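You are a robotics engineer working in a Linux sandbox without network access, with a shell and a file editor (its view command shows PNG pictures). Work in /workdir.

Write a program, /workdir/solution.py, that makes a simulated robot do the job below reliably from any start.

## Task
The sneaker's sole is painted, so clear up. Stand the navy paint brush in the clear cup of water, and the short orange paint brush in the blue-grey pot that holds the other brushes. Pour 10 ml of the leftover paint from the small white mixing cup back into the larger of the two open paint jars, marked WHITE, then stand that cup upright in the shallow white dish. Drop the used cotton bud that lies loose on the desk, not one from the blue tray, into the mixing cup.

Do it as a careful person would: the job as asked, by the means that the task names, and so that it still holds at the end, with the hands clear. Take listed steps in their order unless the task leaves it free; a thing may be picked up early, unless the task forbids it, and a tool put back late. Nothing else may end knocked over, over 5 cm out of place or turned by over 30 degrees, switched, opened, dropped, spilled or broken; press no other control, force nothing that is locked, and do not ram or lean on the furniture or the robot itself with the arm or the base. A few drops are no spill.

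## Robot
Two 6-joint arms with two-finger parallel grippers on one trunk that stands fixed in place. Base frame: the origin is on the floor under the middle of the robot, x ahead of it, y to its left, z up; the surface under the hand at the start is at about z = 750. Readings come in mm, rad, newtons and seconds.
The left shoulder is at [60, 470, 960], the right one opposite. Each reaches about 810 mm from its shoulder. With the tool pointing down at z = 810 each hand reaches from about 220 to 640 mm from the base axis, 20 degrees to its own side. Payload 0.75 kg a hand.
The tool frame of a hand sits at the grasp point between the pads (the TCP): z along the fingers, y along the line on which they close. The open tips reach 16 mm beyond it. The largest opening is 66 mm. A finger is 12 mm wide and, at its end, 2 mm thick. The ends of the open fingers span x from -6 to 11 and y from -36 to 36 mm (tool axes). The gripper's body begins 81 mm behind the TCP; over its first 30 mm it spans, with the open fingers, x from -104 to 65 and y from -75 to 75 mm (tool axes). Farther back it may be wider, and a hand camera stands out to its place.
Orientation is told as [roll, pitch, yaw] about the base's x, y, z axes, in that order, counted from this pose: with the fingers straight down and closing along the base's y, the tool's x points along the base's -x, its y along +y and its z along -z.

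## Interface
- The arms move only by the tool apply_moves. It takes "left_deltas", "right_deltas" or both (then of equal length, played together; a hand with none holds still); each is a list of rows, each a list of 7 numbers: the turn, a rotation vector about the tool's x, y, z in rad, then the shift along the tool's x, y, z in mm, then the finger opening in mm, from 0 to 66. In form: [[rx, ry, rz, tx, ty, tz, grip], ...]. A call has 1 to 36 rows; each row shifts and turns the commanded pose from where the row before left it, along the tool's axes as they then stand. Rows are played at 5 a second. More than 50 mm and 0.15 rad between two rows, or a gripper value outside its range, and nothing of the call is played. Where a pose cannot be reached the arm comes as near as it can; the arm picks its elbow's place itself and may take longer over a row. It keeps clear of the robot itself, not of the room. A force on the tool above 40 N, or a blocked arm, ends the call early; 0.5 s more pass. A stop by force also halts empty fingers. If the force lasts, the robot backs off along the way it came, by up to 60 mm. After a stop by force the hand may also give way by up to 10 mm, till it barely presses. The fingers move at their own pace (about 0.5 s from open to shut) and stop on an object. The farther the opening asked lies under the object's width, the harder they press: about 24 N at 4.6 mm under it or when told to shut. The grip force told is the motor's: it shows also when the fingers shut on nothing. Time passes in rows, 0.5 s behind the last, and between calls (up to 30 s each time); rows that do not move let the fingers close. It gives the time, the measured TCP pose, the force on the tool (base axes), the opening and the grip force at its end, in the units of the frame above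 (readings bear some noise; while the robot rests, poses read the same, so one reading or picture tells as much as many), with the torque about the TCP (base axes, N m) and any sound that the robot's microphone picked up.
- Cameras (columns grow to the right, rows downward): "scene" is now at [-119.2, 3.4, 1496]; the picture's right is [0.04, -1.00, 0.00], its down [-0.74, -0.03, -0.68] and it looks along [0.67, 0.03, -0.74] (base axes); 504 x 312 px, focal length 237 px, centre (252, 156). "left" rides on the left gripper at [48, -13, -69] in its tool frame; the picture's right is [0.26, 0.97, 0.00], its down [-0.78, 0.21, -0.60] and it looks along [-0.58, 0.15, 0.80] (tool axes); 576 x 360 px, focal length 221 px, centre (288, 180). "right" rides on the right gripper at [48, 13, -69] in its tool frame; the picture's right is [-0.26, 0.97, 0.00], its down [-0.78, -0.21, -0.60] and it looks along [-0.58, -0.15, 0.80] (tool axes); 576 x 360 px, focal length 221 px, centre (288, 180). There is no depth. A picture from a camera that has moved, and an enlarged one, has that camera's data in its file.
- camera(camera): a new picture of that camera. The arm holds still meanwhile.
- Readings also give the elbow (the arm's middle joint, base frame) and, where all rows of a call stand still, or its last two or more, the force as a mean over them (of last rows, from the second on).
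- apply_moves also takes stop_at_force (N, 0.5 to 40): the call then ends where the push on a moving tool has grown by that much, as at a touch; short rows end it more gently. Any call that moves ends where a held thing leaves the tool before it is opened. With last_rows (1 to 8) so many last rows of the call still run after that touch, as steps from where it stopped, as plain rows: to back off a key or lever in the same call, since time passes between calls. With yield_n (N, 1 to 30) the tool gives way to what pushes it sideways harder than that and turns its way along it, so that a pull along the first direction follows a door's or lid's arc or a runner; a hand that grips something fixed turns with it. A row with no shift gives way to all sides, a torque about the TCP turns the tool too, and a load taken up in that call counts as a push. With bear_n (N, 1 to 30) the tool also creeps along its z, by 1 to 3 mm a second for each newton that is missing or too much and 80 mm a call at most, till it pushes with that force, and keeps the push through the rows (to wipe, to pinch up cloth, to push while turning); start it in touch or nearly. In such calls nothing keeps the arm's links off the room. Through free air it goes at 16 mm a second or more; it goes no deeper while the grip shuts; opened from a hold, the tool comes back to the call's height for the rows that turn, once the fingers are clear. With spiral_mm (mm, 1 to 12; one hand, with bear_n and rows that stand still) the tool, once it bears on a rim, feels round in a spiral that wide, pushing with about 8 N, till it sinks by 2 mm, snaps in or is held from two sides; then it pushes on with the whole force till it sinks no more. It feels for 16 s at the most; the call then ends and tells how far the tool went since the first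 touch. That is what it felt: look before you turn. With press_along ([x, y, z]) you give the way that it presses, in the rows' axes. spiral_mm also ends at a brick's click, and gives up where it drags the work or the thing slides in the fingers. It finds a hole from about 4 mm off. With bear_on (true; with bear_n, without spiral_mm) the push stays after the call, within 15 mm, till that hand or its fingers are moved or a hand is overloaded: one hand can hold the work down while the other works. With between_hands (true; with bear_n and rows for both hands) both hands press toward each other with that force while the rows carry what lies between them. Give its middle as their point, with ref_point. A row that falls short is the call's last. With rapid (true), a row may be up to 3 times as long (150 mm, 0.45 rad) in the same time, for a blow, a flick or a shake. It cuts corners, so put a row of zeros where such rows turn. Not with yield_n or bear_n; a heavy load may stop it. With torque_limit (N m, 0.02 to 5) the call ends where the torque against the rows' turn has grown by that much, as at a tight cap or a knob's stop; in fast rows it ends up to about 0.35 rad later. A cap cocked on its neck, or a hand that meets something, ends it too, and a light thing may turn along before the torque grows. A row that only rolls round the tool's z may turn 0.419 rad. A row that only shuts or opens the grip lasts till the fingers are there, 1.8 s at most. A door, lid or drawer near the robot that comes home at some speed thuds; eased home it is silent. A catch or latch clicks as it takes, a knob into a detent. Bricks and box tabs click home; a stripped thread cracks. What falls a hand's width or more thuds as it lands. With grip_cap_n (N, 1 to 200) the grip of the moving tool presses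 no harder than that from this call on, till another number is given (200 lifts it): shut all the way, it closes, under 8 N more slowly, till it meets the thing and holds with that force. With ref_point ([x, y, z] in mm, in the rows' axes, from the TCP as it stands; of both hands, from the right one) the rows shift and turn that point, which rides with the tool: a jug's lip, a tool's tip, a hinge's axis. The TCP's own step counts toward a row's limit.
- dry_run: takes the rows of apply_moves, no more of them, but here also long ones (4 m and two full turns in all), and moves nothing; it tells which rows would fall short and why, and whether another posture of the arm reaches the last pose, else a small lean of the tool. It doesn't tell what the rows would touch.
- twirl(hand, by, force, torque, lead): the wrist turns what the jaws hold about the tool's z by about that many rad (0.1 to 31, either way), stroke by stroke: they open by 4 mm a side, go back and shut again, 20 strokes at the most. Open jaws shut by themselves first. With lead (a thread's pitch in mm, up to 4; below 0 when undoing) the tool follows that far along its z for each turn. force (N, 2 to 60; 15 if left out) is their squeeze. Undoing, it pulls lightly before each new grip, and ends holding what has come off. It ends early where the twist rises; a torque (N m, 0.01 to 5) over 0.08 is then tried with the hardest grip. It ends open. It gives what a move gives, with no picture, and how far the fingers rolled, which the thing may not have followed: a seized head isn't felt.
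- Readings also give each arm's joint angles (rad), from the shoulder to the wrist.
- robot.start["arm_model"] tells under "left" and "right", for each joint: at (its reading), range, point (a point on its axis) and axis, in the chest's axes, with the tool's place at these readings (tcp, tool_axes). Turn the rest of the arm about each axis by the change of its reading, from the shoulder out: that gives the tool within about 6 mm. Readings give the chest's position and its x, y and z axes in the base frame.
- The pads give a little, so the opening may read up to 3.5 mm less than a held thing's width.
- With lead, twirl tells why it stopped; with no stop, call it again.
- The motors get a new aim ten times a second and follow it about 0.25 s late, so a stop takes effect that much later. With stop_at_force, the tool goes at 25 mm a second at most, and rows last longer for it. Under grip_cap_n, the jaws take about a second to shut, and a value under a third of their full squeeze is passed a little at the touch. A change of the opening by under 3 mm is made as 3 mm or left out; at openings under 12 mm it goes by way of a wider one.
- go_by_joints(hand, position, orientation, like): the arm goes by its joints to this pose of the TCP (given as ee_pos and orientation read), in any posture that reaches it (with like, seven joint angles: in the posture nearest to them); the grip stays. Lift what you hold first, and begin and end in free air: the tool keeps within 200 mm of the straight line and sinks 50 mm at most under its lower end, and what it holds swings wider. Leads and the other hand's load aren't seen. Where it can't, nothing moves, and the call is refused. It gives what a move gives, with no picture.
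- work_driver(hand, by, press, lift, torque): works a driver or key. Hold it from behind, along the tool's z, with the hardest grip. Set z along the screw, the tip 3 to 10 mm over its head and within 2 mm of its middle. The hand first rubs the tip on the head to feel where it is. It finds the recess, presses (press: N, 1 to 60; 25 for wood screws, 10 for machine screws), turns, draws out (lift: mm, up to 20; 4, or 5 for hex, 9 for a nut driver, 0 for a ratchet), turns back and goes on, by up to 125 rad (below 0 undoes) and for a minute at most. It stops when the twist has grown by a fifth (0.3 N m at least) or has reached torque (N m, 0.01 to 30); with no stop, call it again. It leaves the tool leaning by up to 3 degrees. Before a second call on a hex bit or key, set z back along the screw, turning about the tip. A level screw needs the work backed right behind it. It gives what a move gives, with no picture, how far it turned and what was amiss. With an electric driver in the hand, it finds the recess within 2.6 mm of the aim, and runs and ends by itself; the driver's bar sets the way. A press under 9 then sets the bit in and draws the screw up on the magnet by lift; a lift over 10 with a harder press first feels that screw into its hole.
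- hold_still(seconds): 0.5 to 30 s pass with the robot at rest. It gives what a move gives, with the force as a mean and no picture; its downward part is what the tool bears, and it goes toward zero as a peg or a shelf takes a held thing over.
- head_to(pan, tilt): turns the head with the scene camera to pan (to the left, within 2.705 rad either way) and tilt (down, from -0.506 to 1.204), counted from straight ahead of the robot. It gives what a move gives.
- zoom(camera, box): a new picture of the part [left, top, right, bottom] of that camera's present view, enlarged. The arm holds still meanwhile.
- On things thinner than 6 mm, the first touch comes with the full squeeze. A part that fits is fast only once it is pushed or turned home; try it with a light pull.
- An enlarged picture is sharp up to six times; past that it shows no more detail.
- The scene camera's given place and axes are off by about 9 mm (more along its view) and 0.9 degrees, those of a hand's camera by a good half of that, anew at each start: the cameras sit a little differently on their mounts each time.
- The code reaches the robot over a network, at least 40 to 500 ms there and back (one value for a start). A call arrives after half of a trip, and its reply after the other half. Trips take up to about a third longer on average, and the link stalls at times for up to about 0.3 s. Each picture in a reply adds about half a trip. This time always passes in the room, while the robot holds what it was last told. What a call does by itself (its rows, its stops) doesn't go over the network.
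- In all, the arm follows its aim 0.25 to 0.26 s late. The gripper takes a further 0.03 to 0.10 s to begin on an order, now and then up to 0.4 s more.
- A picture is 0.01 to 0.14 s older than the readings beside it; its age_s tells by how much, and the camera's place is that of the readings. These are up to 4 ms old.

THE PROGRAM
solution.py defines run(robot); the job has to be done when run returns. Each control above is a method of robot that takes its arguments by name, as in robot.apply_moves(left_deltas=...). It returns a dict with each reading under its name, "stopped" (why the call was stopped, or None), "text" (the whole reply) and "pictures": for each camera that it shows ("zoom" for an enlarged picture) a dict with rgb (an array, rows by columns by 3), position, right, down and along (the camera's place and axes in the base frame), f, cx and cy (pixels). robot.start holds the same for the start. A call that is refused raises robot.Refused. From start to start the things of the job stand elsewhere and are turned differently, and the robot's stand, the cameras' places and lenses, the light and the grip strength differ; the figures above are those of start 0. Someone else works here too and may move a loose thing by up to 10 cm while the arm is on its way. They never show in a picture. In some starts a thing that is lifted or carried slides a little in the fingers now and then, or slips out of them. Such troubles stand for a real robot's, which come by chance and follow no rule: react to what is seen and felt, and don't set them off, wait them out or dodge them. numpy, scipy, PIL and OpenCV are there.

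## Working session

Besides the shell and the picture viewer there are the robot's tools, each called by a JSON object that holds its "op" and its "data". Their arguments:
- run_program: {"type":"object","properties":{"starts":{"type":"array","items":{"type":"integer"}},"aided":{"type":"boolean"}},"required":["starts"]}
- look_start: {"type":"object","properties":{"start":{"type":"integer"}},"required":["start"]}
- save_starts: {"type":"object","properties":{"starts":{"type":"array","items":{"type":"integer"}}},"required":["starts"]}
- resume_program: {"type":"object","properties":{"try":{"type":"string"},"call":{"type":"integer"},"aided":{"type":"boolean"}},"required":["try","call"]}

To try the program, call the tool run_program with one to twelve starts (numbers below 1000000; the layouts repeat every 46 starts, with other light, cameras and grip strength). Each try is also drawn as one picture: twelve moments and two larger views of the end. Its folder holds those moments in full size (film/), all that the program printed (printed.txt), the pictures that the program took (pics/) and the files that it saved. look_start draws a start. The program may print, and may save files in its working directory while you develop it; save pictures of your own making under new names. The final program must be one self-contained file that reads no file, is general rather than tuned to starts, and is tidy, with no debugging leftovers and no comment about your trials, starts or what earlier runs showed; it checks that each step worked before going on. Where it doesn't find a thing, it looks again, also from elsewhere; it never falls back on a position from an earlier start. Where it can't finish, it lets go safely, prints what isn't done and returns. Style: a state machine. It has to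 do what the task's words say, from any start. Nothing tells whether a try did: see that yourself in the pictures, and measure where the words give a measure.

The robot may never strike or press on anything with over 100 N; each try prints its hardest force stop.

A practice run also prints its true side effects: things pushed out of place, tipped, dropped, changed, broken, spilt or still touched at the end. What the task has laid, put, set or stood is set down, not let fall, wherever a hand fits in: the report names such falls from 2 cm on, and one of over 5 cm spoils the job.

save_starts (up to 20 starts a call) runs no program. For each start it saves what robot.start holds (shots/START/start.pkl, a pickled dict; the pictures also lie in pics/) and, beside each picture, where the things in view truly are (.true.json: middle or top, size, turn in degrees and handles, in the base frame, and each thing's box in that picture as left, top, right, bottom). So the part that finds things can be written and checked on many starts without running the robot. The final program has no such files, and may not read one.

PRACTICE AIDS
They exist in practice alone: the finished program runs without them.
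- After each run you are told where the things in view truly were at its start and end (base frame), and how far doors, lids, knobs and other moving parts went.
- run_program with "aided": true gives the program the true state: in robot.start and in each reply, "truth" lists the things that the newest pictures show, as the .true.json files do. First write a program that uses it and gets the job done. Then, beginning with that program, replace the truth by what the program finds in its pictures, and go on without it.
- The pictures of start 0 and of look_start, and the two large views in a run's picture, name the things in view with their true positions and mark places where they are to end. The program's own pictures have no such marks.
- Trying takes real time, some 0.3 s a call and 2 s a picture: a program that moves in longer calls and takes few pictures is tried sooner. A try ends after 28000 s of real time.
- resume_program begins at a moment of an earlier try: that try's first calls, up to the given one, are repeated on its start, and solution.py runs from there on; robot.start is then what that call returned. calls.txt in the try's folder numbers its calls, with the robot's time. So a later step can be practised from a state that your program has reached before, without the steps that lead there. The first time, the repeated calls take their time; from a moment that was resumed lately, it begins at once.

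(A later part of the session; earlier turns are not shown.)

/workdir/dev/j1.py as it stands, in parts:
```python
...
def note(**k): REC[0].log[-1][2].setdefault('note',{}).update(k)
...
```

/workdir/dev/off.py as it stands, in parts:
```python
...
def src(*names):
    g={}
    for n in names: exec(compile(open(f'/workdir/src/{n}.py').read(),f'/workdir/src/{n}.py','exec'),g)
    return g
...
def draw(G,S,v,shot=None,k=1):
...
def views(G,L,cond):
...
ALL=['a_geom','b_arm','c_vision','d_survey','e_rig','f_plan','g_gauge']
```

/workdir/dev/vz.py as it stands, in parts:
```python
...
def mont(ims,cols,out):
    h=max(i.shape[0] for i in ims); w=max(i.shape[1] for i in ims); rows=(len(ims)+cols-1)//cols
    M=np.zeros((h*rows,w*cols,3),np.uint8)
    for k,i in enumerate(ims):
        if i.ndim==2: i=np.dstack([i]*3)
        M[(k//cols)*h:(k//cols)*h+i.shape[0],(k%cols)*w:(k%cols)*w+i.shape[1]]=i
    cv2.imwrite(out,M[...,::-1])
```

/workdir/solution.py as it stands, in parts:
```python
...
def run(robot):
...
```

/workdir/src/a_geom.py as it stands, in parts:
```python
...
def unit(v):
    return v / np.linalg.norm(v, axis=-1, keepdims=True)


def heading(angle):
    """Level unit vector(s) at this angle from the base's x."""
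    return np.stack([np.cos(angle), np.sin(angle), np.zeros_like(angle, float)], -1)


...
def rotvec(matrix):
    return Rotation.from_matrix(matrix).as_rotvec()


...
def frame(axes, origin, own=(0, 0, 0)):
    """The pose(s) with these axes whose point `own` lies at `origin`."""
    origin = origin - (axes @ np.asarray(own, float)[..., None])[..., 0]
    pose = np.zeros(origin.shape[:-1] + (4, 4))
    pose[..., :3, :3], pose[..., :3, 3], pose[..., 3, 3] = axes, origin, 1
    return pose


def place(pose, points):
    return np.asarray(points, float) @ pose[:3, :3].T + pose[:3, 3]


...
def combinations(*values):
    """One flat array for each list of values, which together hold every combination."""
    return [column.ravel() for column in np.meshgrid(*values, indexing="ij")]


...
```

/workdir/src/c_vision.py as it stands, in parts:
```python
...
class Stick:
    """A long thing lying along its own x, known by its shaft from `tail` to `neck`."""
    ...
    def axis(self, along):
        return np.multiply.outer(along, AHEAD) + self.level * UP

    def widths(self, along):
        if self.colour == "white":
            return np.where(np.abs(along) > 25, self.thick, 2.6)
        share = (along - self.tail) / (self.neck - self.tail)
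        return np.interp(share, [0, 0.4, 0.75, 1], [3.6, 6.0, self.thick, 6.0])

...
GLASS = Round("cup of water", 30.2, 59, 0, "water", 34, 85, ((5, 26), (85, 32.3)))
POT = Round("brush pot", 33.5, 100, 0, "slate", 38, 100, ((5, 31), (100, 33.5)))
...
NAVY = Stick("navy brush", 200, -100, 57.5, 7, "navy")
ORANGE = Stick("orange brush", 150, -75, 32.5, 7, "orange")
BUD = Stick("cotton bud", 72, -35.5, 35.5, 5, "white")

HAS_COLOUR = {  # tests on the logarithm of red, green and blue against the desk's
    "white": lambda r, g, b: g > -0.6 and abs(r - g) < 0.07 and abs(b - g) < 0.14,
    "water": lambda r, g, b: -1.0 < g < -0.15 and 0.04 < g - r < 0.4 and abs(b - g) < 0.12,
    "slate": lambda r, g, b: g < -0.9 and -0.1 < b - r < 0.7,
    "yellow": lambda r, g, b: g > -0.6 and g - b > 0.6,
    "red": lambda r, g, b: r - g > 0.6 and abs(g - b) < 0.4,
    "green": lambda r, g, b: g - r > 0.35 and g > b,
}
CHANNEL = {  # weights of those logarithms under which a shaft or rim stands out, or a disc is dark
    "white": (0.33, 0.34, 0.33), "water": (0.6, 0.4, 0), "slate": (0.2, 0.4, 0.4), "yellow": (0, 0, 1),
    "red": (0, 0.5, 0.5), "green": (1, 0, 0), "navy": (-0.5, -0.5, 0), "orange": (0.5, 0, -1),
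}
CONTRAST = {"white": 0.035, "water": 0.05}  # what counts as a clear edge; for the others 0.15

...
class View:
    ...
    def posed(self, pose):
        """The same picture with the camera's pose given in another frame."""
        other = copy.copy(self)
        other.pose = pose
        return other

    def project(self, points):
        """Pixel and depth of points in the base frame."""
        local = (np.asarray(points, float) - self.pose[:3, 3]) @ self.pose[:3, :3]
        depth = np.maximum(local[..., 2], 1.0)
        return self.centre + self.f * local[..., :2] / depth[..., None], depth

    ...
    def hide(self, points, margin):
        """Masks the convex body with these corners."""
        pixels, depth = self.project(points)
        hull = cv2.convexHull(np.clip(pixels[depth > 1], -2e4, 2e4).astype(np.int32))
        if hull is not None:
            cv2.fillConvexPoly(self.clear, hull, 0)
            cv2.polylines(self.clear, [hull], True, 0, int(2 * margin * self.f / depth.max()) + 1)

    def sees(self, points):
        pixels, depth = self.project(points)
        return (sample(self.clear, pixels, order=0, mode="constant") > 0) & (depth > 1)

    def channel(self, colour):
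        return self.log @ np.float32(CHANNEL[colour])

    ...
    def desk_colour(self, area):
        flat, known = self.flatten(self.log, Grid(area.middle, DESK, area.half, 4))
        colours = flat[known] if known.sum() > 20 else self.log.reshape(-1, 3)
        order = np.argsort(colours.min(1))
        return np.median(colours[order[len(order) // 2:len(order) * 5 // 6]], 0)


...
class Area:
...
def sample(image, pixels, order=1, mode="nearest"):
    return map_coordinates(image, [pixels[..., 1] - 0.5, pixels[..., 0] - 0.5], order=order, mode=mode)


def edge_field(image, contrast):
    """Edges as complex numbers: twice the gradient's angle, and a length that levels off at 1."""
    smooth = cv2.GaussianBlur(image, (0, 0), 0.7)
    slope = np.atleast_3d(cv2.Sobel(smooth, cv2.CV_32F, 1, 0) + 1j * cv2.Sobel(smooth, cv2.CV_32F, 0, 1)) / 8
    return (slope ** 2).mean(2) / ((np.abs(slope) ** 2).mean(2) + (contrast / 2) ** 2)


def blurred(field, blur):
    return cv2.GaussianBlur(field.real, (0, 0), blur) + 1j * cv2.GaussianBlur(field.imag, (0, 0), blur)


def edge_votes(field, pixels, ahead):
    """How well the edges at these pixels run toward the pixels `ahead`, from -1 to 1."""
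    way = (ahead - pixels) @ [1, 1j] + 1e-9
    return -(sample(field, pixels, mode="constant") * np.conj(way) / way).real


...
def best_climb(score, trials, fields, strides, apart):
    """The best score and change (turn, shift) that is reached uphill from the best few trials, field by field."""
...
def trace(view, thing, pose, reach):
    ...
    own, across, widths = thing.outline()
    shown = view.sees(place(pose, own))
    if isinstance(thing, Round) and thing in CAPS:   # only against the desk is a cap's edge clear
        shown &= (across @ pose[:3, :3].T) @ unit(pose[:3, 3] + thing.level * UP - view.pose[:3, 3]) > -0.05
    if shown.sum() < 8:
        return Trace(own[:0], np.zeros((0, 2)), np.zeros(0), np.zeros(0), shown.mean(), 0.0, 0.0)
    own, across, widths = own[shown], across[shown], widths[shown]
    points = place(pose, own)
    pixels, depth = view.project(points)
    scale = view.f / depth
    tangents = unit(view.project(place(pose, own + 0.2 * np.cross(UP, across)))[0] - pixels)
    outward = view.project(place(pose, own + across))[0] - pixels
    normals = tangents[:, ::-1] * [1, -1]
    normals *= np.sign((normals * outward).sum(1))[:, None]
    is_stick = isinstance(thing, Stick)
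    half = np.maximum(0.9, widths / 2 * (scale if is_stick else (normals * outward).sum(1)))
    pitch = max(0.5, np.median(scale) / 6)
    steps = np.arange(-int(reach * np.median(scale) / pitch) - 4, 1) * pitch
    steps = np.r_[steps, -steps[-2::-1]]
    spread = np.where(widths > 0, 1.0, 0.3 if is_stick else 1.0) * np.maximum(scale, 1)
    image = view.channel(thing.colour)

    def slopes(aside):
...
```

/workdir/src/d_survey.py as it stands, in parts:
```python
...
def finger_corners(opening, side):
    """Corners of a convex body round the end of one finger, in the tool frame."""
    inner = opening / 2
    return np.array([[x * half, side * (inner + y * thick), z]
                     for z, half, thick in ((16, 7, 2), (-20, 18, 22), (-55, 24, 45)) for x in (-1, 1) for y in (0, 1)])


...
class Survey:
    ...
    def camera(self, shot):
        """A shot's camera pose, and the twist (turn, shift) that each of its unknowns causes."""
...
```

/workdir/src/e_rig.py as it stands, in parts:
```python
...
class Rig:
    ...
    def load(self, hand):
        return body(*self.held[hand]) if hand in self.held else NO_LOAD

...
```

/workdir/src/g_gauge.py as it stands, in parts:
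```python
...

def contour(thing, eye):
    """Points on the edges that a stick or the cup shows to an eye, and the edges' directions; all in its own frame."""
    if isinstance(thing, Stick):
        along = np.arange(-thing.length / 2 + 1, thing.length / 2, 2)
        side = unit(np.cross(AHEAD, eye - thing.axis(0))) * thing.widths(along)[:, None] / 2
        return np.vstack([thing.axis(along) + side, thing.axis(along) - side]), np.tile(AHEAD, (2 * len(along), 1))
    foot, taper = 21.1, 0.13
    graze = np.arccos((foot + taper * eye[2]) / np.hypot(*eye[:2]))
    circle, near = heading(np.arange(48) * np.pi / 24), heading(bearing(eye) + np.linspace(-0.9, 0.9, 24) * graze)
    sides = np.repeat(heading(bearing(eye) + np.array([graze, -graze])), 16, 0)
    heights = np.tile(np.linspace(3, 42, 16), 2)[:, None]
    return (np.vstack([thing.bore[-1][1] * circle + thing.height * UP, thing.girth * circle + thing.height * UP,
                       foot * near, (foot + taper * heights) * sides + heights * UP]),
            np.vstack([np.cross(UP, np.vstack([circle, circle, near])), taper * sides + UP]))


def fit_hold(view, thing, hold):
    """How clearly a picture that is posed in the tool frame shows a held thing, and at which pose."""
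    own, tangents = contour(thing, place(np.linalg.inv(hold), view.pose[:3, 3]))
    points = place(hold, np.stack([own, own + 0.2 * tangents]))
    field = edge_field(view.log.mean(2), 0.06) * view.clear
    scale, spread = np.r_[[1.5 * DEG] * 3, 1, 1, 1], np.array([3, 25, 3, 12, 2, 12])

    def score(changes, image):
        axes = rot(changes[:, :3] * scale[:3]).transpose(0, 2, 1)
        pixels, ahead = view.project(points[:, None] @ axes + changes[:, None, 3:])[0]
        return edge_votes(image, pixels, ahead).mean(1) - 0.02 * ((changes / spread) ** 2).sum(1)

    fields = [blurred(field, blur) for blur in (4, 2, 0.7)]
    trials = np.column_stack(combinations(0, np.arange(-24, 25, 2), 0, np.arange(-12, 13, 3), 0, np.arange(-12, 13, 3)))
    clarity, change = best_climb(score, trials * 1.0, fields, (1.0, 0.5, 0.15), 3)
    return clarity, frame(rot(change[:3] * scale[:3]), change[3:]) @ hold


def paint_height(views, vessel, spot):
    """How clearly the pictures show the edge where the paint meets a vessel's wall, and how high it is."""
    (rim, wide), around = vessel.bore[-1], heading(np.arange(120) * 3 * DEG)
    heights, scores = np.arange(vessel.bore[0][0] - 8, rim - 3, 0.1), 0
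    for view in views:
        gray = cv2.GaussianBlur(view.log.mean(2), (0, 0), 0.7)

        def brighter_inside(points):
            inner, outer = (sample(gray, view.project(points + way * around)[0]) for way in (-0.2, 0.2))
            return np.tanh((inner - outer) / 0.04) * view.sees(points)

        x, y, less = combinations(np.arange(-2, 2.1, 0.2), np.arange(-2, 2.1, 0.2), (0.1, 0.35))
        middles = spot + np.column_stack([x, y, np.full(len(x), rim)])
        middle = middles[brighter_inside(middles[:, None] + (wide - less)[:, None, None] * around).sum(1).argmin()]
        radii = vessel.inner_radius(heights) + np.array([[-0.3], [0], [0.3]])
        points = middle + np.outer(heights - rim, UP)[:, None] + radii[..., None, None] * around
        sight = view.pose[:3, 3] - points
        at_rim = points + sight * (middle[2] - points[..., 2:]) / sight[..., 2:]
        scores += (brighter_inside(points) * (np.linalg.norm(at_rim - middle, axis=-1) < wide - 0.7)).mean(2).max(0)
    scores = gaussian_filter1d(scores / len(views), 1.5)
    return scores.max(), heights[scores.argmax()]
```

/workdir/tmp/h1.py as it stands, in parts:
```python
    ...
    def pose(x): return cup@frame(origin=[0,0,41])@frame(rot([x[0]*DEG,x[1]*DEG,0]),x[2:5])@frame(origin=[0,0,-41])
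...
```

```bash
cd /workdir; python - <<'E'
f='src/g_gauge.py'; s=open(f).read()
a=s.index('def contour'); b=s.index('    foot, taper')
s=s[:a]+'''def contour(thing, eye):
    """Points on the edges that a stick or the cup shows to an eye, and the edges' directions; all in its own frame."""
    if isinstance(thing, Stick):
        along = np.linspace(thing.tail + 1, thing.neck - 1, 50)
        side = unit(np.cross(AHEAD, eye - thing.axis(0))) * thing.widths(along)[:, None] / 2
        return np.vstack([thing.axis(along) + side, thing.axis(along) - side]), np.tile(AHEAD, (2 * len(along), 1))
'''+s[b:]
a=s.index('def fit_hold'); b=s.index('def paint_height')
s=s[:a]+'''def fit_hold(views, thing, hold):
    """How clearly pictures that are posed in the tool frame show a held thing, and at which pose."""
    contours = [contour(thing, place(np.linalg.inv(hold), view.pose[:3, 3])) for view in views]
    contours = [place(hold, np.stack([own, own + 0.2 * tangents])) for own, tangents in contours]
    scale, spread = np.r_[[1.5 * DEG] * 3, 1, 1, 1], np.array([2, 4, 2, 5, 2, 5])

    def evidence(changes, fields):
        """The votes of the edges and their weights, which are less where an edge points at the camera."""
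        axes, votes, weights = rot(changes[:, :3] * scale[:3]).transpose(0, 2, 1), [], []
        for view, points, field in zip(views, contours, fields):
            (pixels, ahead), (depth, _) = view.project(points[:, None] @ axes + changes[:, None, 3:])
            seen = sample(view.clear, pixels, order=0, mode="constant") * (depth > 15)
            votes.append(edge_votes(field, pixels, ahead))
            weights.append(seen * np.minimum(1, np.linalg.norm(ahead - pixels, axis=-1) * depth / view.f / 0.17))
        return np.hstack(votes), np.hstack(weights)

    def score(changes, fields):
        votes, weights = evidence(changes, fields)
        surprise = np.log1p((changes / spread) ** 2) @ [3, 1, 3, 1, 3, 1]
        return ((votes - 0.15) * weights).mean(1) - 0.012 * surprise

    edges = [edge_field(view.log, 0.06) * view.clear for view in views]
    fields = [[blurred(field, blur) for field in edges] for blur in (3, 2, 1)]
    trials = np.column_stack(combinations(0, np.arange(-24, 25, 2), 0, np.arange(-12, 13, 3), 0, np.arange(-12, 13, 3)))
    change = best_climb(score, trials * 1.0, fields, (1.0, 0.5, 0.15), 3)[1]
    votes, weights = evidence(change[None], fields[-1])
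    return (votes * weights).sum() / (weights.sum() + 3), frame(rot(change[:3] * scale[:3]), change[3:]) @ hold


def leaning_sticks(views, desks, vessel, spot, thing, end):
    """Foot and direction of each stick of this kind that leans on a vessel's rim with that end down."""
    (floor, narrow), (rim, wide) = vessel.bore[0], vessel.bore[-1]
    top, across, share = combinations(np.arange(0, 360, 3) * DEG, np.arange(-80, 81, 8) * DEG, (1.0, 0.6))
    feet = spot + (floor + 2) * UP - (share * (narrow - 3))[:, None] * heading(top + across)
    ways = unit(spot + rim * UP + (wide - thing.level) * heading(top) - feet)
    along = np.linspace(thing.tail, thing.neck, 30)
    points = feet[:, None] + (thing.length / 2 - end * along)[:, None] * ways[:, None]
    scores, weights = 0, 0
    for view, desk in zip(views, desks):
        field, (pixels, depth) = blurred(edge_field(view.log, 0.06), 1.2), view.project(points)
        ahead = view.project(points + ways[:, None])[0]
        side = unit(ahead - pixels + 1e-9)[..., ::-1] * [1, -1] * (thing.widths(along) / 2 * view.f / depth)[..., None]
        votes = np.minimum(*(edge_votes(field, pixels + way * side, ahead + way * side) for way in (1, -1)))
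        coloured = HAS_COLOUR[thing.colour](*(sample(view.log[..., k], pixels) - desk[k] for k in range(3)))
        seen = view.sees(points) & (points[..., 2] > DESK + 0.45 * rim) & through_opening(view, points, spot + rim * UP, wide)
        seen = seen * np.linalg.norm(ahead - pixels, axis=-1) * depth / view.f
        scores, weights = scores + (votes * coloured * seen).sum(1), weights + seen.sum(1)
    scores, found = scores / (weights + 2), []
    for index in np.argsort(-scores)[:300]:
        if all(np.linalg.norm(points[index, 15] - points[other, 15]) > 8 for other in found):
            found.append(index)
    return [(scores[index], feet[index], ways[index]) for index in found[:4]]


def through_opening(view, points, middle, radius):
    """Whether the camera sees these points above a round opening, or through it."""
    sight = view.pose[:3, 3] - points
    at_rim = points + sight * (middle[2] - points[..., 2:]) / sight[..., 2:]
    return (points[..., 2] > middle[2]) | (np.linalg.norm(at_rim - middle, axis=-1) < radius)


'''+s[b:]
s=s.replace('''        sight = view.pose[:3, 3] - points
        at_rim = points + sight * (middle[2] - points[..., 2:]) / sight[..., 2:]
        scores += (brighter_inside(points) * (np.linalg.norm(at_rim - middle, axis=-1) < wide - 0.7)).mean(2).max(0)
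''','''        scores += (brighter_inside(points) * through_opening(view, points, middle, wide - 0.7)).mean(2).max(0)
''')
open(f,'w').write(s)
f='src/c_vision.py'; s=open(f).read()
a=s.index('HAS_COLOUR = '); b=s.index('CHANNEL = ')
s=s[:a]+'''HAS_COLOUR = {  # tests on the logarithm of red, green and blue against the desk's
    "white": lambda r, g, b: (g > -0.6) & (abs(r - g) < 0.07) & (abs(b - g) < 0.14),
    "water": lambda r, g, b: (-1.0 < g) & (g < -0.15) & (0.04 < g - r) & (g - r < 0.4) & (abs(b - g) < 0.12),
    "slate": lambda r, g, b: (g < -0.9) & (-0.1 < b - r) & (b - r < 0.7),
    "yellow": lambda r, g, b: (g > -0.6) & (g - b > 0.6),
    "red": lambda r, g, b: (r - g > 0.6) & (abs(g - b) < 0.4),
    "green": lambda r, g, b: (g - r > 0.35) & (g > b),
    "navy": lambda r, g, b: (g < -0.15) & (b > g),
    "orange": lambda r, g, b: (r - b > 0.4) & (r - g > 0.33 * (r - b)) & (r - g < 0.75 * (r - b)),
    "warm": lambda r, g, b: r - b > 0.4,
}
'''+s[b:]
s=s.replace('''BUD = Stick(''','''OTHER_BRUSH = Stick("brush in the pot", 190, -95, 45, 7, "warm")
BUD = Stick(''')
open(f,'w').write(s)
E
cat > tmp/ln.py <<'E'
from off import *
import time
G=src(*ALL); globals().update(G); ims=[]
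for run,idx in(('010_start0',(80,84)),('010_start2',(98,102,148))):
    L=load(run); V={v.i:v for v in views(G,L,lambda t,n,k:t.startswith('verify'))}
    for i in idx:
        v=V[i]; ves=GLASS if i in(80,98) else POT; spot=np.r_[v.note['marks'][ves.name][:2],DESK]; desk=V[i-1].desk_colour(Area(spot,(150,150))); im=v.rgb.copy()
        for th,end,col in((NAVY,1,(0,0,255)),(OTHER_BRUSH,-1,(0,255,0)),(ORANGE,-1,(255,0,255))):
            t=time.time(); F=leaning_sticks([v],[desk],ves,spot,th,end)
            print(run[-1],i,th.name[:6],'%.1fs'%(time.time()-t),' '.join('%.2f%s%s'%(s,(f-spot)[:2].round(),(f+w*th.length-spot).round()) for s,f,w in F[:3]))
            for s,f,w in F:
                if s>.3: vz.draw(im,v.project([f,f+w*th.length])[0],col)
        ims.append(im)
        for th,end in((OTHER_BRUSH,-1),(ORANGE,-1)):
            if ves is POT:
                s,f,w=leaning_sticks([v],[desk],ves,spot,th,end)[0]; px=v.project(f+np.outer([60,80,100],w))[0]; c=np.array([sample(v.log[...,k],px)-desk[k] for k in range(3)]); print('     ',th.name[:6],c[0]-c[2],(c[0]-c[1])/(c[0]-c[2]))
mont(ims,3,'tmp/a.png')
E
./py tmp/ln.py | cut -c1-200
```

```text
0 80 navy b 0.3s 0.18[18. 14.][-74. -47. 174.] 0.04[23. -2.][-68. -47. 179.] 0.01[22. -6.][-55. -53. 185.]
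0 80 brush  0.2s 0.00[-4. 23.][ 67. -26. 176.] 0.00[-23.   0.][ 82.   0. 165.] 0.00[-20.  12.][ 79.   6. 169.]
0 80 orange 0.3s 0.00[-4. 23.][ 52. -16. 141.] 0.00[-20.  12.][ 59.  -8. 133.] 0.00[-21.  -9.][ 59.   6. 133.]
0 84 navy b 0.4s 0.25[15.  7.][-72.  -6. 186.] 0.16[28. -2.][-77. -10. 177.] 0.05[ 23. -15.][-74.  21. 178.]
0 84 brush  0.3s 0.69[26. 10.][-71.   4. 170.] 0.59[27. -6.][-72.  -7. 169.] 0.55[ 6. 16.][-61.  -2. 184.]
0 84 orange 0.2s 0.11[28.  5.][-51.   2. 135.] 0.07[14.  9.][-50.   0. 142.] 0.04[-10.  13.][ 40. -31. 141.]
      brush  [1.22 1.37 1.42] [0.22 0.2  0.2 ]
      orange [-0.05  0.43  0.53] [1.9  0.64 0.45]
2 98 navy b 0.2s 0.61[22. -5.][-83.  28. 174.] 0.20[11.  9.][-75.  15. 188.] 0.04[21. 10.][-85.   5. 177.]
2 98 brush  0.2s 0.00[-4. 23.][ 67. -26. 176.] 0.00[-23.   0.][ 82.   0. 165.] 0.00[-20.  12.][ 79.   6. 169.]
2 98 orange 0.2s 0.00[-4. 23.][ 52. -16. 141.] 0.00[-20.  12.][ 59.  -8. 133.] 0.00[-21.  -9.][ 59.   6. 133.]
2 102 navy b 0.2s 0.23[16.  5.][-73.  -4. 186.] 0.16[28. -4.][-76. -11. 178.] 0.05[ 23. -15.][-74.  21. 178.]
2 102 brush  0.2s 0.69[26. 10.][-71.   4. 170.] 0.60[27. -6.][-72.  -7. 169.] 0.57[ 8. 15.][-63.  -1. 182.]
2 102 orange 0.2s 0.09[ 9. 14.][-48.  -2. 145.] 0.05[27.  9.][-51.   1. 135.] 0.05[-14.  24.][ 43. -28. 136.]
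      brush  [1.24 1.32 1.4 ] [0.21 0.22 0.2 ]
      orange [1.06 1.11 0.89] [0.39 0.36 0.43]
2 148 navy b 0.2s 0.25[28.  2.][-78.   1. 177.] 0.14[15. -8.][-71.  -5. 188.] 0.06[10. 14.][-68.  -4. 191.]
2 148 brush  0.2s 0.61[26. 10.][-71.   4. 170.] 0.45[10. 13.][-64.   0. 181.] 0.44[27. -7.][-72.  -3. 169.]
2 148 orange 0.2s 0.19[16.  5.][-50.  -5. 141.] 0.14[ -6. -27.][ 39.  32. 137.] 0.10[  3. -17.][ 39.  28. 146.]
      brush  [1.15 1.36 1.46] [0.23 0.22 0.2 ]
      orange [0.44 0.36 0.82] [0.62 0.23 0.82]
```

View /workdir/tmp/a.png

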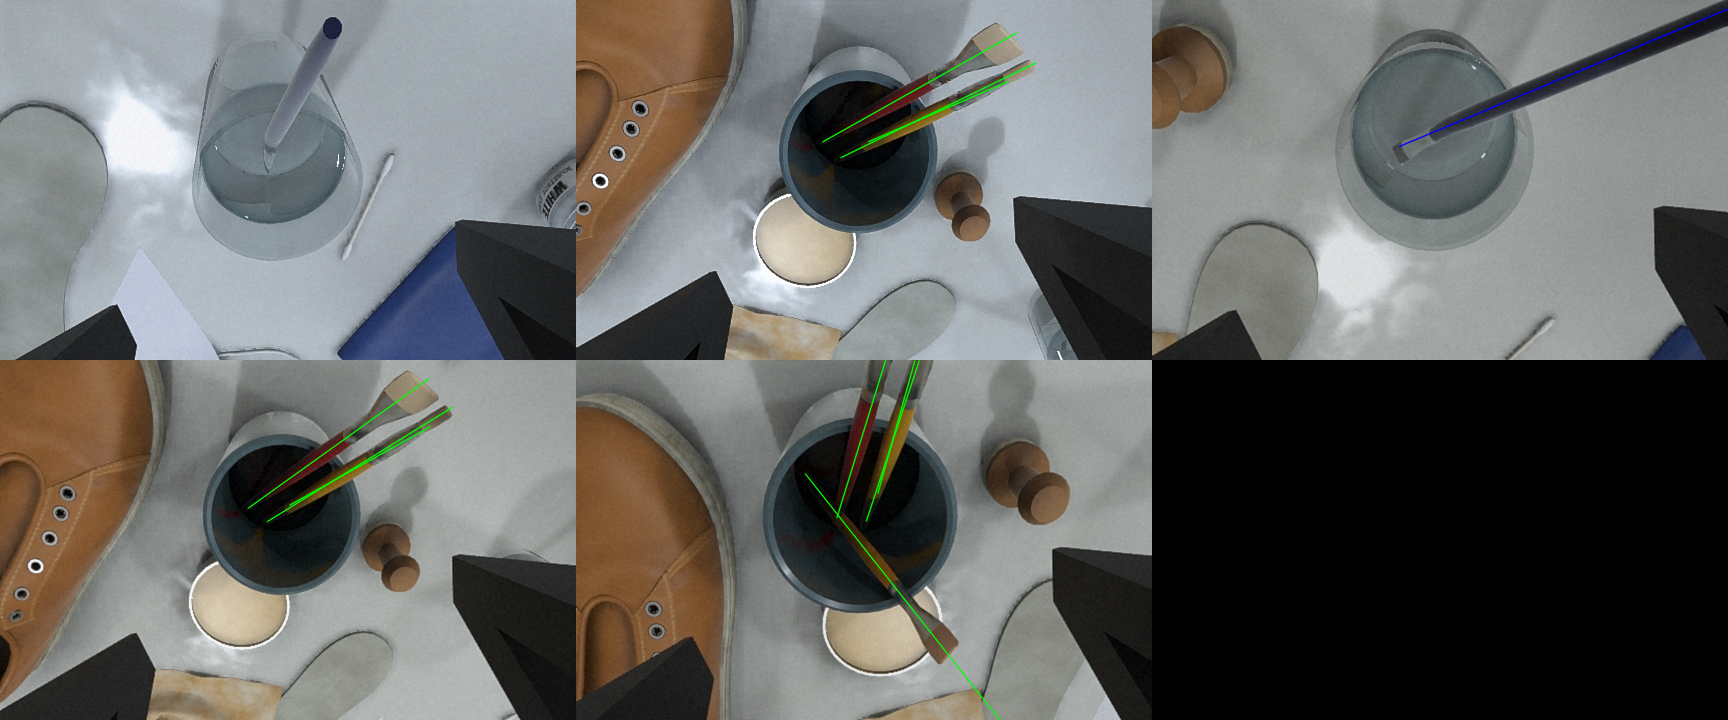

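```bash
cd /workdir; python - <<'E'
f='src/g_gauge.py'; s=open(f).read()
a=s.index('        field, (pixels, depth) = blurred'); b=s.index('        coloured =')
s=s[:a]+'''        pixels, depth = view.project(points)
        image = cv2.GaussianBlur(view.channel(thing.colour), (0, 0), thing.thick / 8 * view.f / np.median(depth))
        ahead = view.project(points + ways[:, None])[0]
        side = unit(ahead - pixels + 1e-9)[..., ::-1] * [1, -1] * ((thing.widths(along) / 2 + 2) * view.f / depth)[..., None]
        ridge = sample(image, pixels) - np.maximum(sample(image, pixels + side), sample(image, pixels - side))
        votes = np.tanh(ridge.clip(0) / CONTRAST.get(thing.colour, 0.15))
'''+s[b:]
open(f,'w').write(s)
f='src/c_vision.py'; s=open(f).read()
s=s.replace('"orange": (0.5, 0, -1),\n','"orange": (0.5, 0, -1),\n    "warm": (1, 0, -1),\n')
open(f,'w').write(s)
s=open('tmp/ln.py').read()
s=s.replace("if ves is POT:","if i==148 and th is ORANGE:").replace("[60,80,100]","[50,60,70,80,90,100]")
open('tmp/ln.py','w').write(s)
E
./py tmp/ln.py | cut -c1-200 | grep -v ' 0.00.* 0.00.* 0.00'
cat > tmp/hd.py <<'E'
from off import *
import time
G=src(*ALL); globals().update(G); ims=[]
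for run,i in(('010_start0',69),('010_start2',87),('010_start2',138)):
    L=load(run); V={v.i:v for v in views(G,L,lambda t,n,k:t.startswith('insert'))}
    a,b=V[i],V[i+1]; (h,(name,hold)),=a.note['held'].items(); th=NAVY if 'navy' in name else ORANGE; tool=b.note['tools'][h]
    a=a.posed(a.note['mounts'][h]); a.clear=np.ones_like(a.clear)
    for sd in(1,-1): a.hide(finger_corners(a.note['widths'][h],sd),1.5)
    b=b.posed(np.linalg.inv(tool)@b.pose)
    for vs in([a],[a,b]):
      for ang,sl in((0,0),(8,0),(-15,5),(25,-8)):
        h0=frame(rot([0,ang*DEG,0]),np.zeros(3))@hold@frame(np.eye(3),np.array([sl,0,0.])); t=time.time(); c,H=fit_hold(vs,th,h0); D=H@np.linalg.inv(hold); e=th.axis((1 if th is NAVY else -1)*th.length/2)
        print(run[-1],i,len(vs),ang,sl,'%.2f'%c,(rotvec(D[:3,:3])/DEG).round(1),D[:3,3].round(1),'end moves %.1f'%np.linalg.norm(place(H,e)-place(hold,e)),'%.1fs'%(time.time()-t))
E
./py tmp/hd.py
```

```text
0 80 navy b 0.2s 0.36[22.  8.][-75. -45. 174.] 0.14[ 9. 10.][-76.   4. 188.] 0.12[ 11. -20.][-76.   6. 185.]
0 84 navy b 0.2s 0.30[17.  2.][-73.  -2. 186.] 0.29[16. 23.][-68.   2. 187.] 0.26[27. -8.][-62. -35. 184.]
0 84 brush  0.2s 0.83[26. 10.][-71.   4. 170.] 0.82[28. -2.][-72.  -9. 169.] 0.79[10. 13.][-64.   0. 181.]
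0 84 orange 0.2s 0.29[-27.  -6.][ 51.   0. 135.] 0.20[ 0. 17.][-37. -32. 144.] 0.18[-4. 28.][ 42. -25. 140.]
2 98 navy b 0.2s 0.89[22. -5.][-83.  28. 174.] 0.85[11.  9.][-75.  15. 188.] 0.26[  8. -21.][-75.  24. 183.]
2 102 navy b 0.2s 0.27[16. 23.][-68.   2. 187.] 0.27[16.  6.][-72.  -3. 186.] 0.24[-15.   8.][ 63. -37. 186.]
2 102 brush  0.2s 0.83[27.  6.][-72.   7. 169.] 0.81[28. -2.][-72.  -9. 169.] 0.78[10. 13.][-64.   0. 181.]
2 102 orange 0.1s 0.25[27.  9.][-51.   1. 135.] 0.24[ 9. 14.][-48.  -2. 145.] 0.22[-16.  -5.][ 50.   5. 141.]
2 148 navy b 0.1s 0.27[18. 21.][-67.   9. 187.] 0.26[ 10. -14.][-66.  -5. 192.] 0.25[-21. -18.][ 71.  -7. 184.]
2 148 brush  0.1s 0.76[16. -3.][-67.  -9. 177.] 0.76[15.  8.][-67.   5. 179.] 0.54[  8. -27.][ 34.  58. 175.]
2 148 orange 0.1s 0.38[ 7. 27.][-29. -42. 135.] 0.36[ -6. -27.][ 39.  32. 137.] 0.35[-0. 17.][-27. -42. 142.]
      orange [0.38 0.19 1.   0.25 0.59 0.57] [0.4  1.47 1.   1.09 0.61 0.61]
0 69 1 0 0 0.85 [-0.5 -2.  -0.4] [-0.6 -0.4  2.8] end moves 4.2 0.4s
0 69 1 8 0 0.86 [-0.2  0.3 -0.2] [ 0.3 -1.   6.5] end moves 7.2 0.3s
0 69 1 -15 5 0.86 [-0.9 -6.8 -1.4] [-3.  -0.   2.7] end moves 17.5 0.4s
0 69 1 25 -8 0.71 [ 0.   3.5 -0.2] [7.1 0.1 5. ] end moves 17.3 0.3s
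0 69 2 0 0 0.82 [-0.  -0.7 -0.4] [ 4.5 -0.8  1.9] end moves 3.4 0.6s
0 69 2 8 0 0.82 [ 0.  -0.3 -0.2] [ 4.5 -0.8  1.5] end moves 4.2 0.7s
0 69 2 -15 5 0.84 [-0.1 -1.3 -1. ] [-0.7 -0.2  5.1] end moves 4.5 0.6s
0 69 2 25 -8 0.76 [-0.  -0.3  0.2] [ 5.2  0.3 -0.3] end moves 4.7 0.4s
2 87 1 0 0 0.80 [ 0.2 -1.4  0. ] [0.6 0.  2.5] end moves 0.9 0.2s
2 87 1 8 0 0.80 [0.5 4.5 0.5] [ 1.  -0.3  5.7] end moves 16.2 0.2s
2 87 1 -15 5 0.80 [ -0.4 -11.2  -0.9] [-4.8  0.1  0.6] end moves 27.8 0.3s
2 87 1 25 -8 0.81 [0.8 7.6 0.7] [ 7.1 -0.7  7.2] end moves 27.8 0.3s
2 87 2 0 0 0.78 [-0.  -0.4  0.4] [ 1.5 -0.  -0.4] end moves 1.9 0.6s
2 87 2 8 0 0.76 [-0.  -0.8  0.2] [ 0.5 -0.   0.6] end moves 1.2 0.5s
2 87 2 -15 5 0.81 [-0.2 -1.5  0. ] [-4.4  0.2  1.9] end moves 6.0 0.5s
2 87 2 25 -8 0.77 [ 0.1 -0.4  0.5] [ 5.6  0.1 -1.6] end moves 5.8 0.5s
2 138 1 0 0 0.68 [0.4 3.5 0.2] [28.  -1.   2.5] end moves 31.4 0.3s
2 138 1 8 0 0.69 [0.7 9.7 0.5] [26.6 -1.   2.1] end moves 38.7 0.3s
2 138 1 -15 5 0.64 [  0.2 -13.3  -0.3] [31.6 -0.7  2.6] end moves 34.9 0.3s
2 138 1 25 -8 0.70 [ 1.3 26.3  1.3] [22.2 -1.4  6.5] end moves 68.2 0.2s
2 138 2 0 0 0.80 [-0.  -0.  -0.3] [-0.3 -0.2  1. ] end moves 1.1 0.5s
2 138 2 8 0 0.80 [ 0.  -0.  -0.2] [-0.2  0.   1. ] end moves 1.0 0.4s
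2 138 2 -15 5 0.80 [ 0.  -0.5  0. ] [ 3.  -0.2  1. ] end moves 2.7 0.6s
2 138 2 25 -8 0.77 [-0.3  0.2 -0.8] [-6.4  0.1  2.1] end moves 6.9 0.5s
```

```bash
cd /workdir; cat > tmp/q.py <<'E'
from off import *
G=src(*ALL); globals().update(G)
L=load('010_start2'); V={v.i:v for v in views(G,L,lambda t,n,k:t.startswith('verify'))}
v=V[148]; spot=np.r_[v.note['marks'][POT.name][:2],DESK]; desk=V[147].desk_colour(Area(spot,(150,150))); print(np.exp(desk)-10)
for f,t in(([-6,-27,7],[39,32,137]),([26,10,7],[-71,4,170]),([27,-6,7],[-72,-7,169])):
    f=spot+f; w=unit(spot+t-f); px=v.project(f+np.outer([40,50,60,70,80,90,100,105],w))[0]; im=cv2.GaussianBlur(v.rgb.astype(np.float32),(0,0),1.2); c=np.array([sample(im[...,k],px) for k in range(3)]); l=np.log(c+10)-desk[:,None]; print(c.round().astype(int).T.tolist()); print(l[0]-l[2],(l[0]-l[1])/(l[0]-l[2]))
E
./py tmp/q.py
```

```text
[152.28 155.58 150.08]
[[1, 1, 2], [17, 10, 7], [55, 35, 10], [55, 34, 9], [66, 42, 11], [71, 46, 14], [38, 29, 18], [11, 13, 11]]
[-0.09  0.47  1.17  1.24  1.27  1.18  0.52 -0.03] [-0.29  0.73  0.34  0.33  0.31  0.32  0.46  2.28]
[[26, 20, 10], [67, 50, 15], [73, 55, 16], [85, 64, 17], [103, 77, 19], [111, 82, 18], [117, 87, 20], [118, 86, 19]]
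[0.57 1.1  1.14 1.26 1.33 1.45 1.43 1.47] [0.37 0.25 0.23 0.22 0.21 0.2  0.2  0.21]
[[45, 14, 8], [47, 14, 10], [46, 14, 12], [49, 15, 14], [59, 16, 17], [65, 17, 16], [70, 19, 19], [74, 20, 20]]
[1.09 1.02 0.93 0.91 0.94 1.03 1.01 1.02] [0.79 0.87 0.92 0.98 1.04 1.02 1.04 1.03]
```

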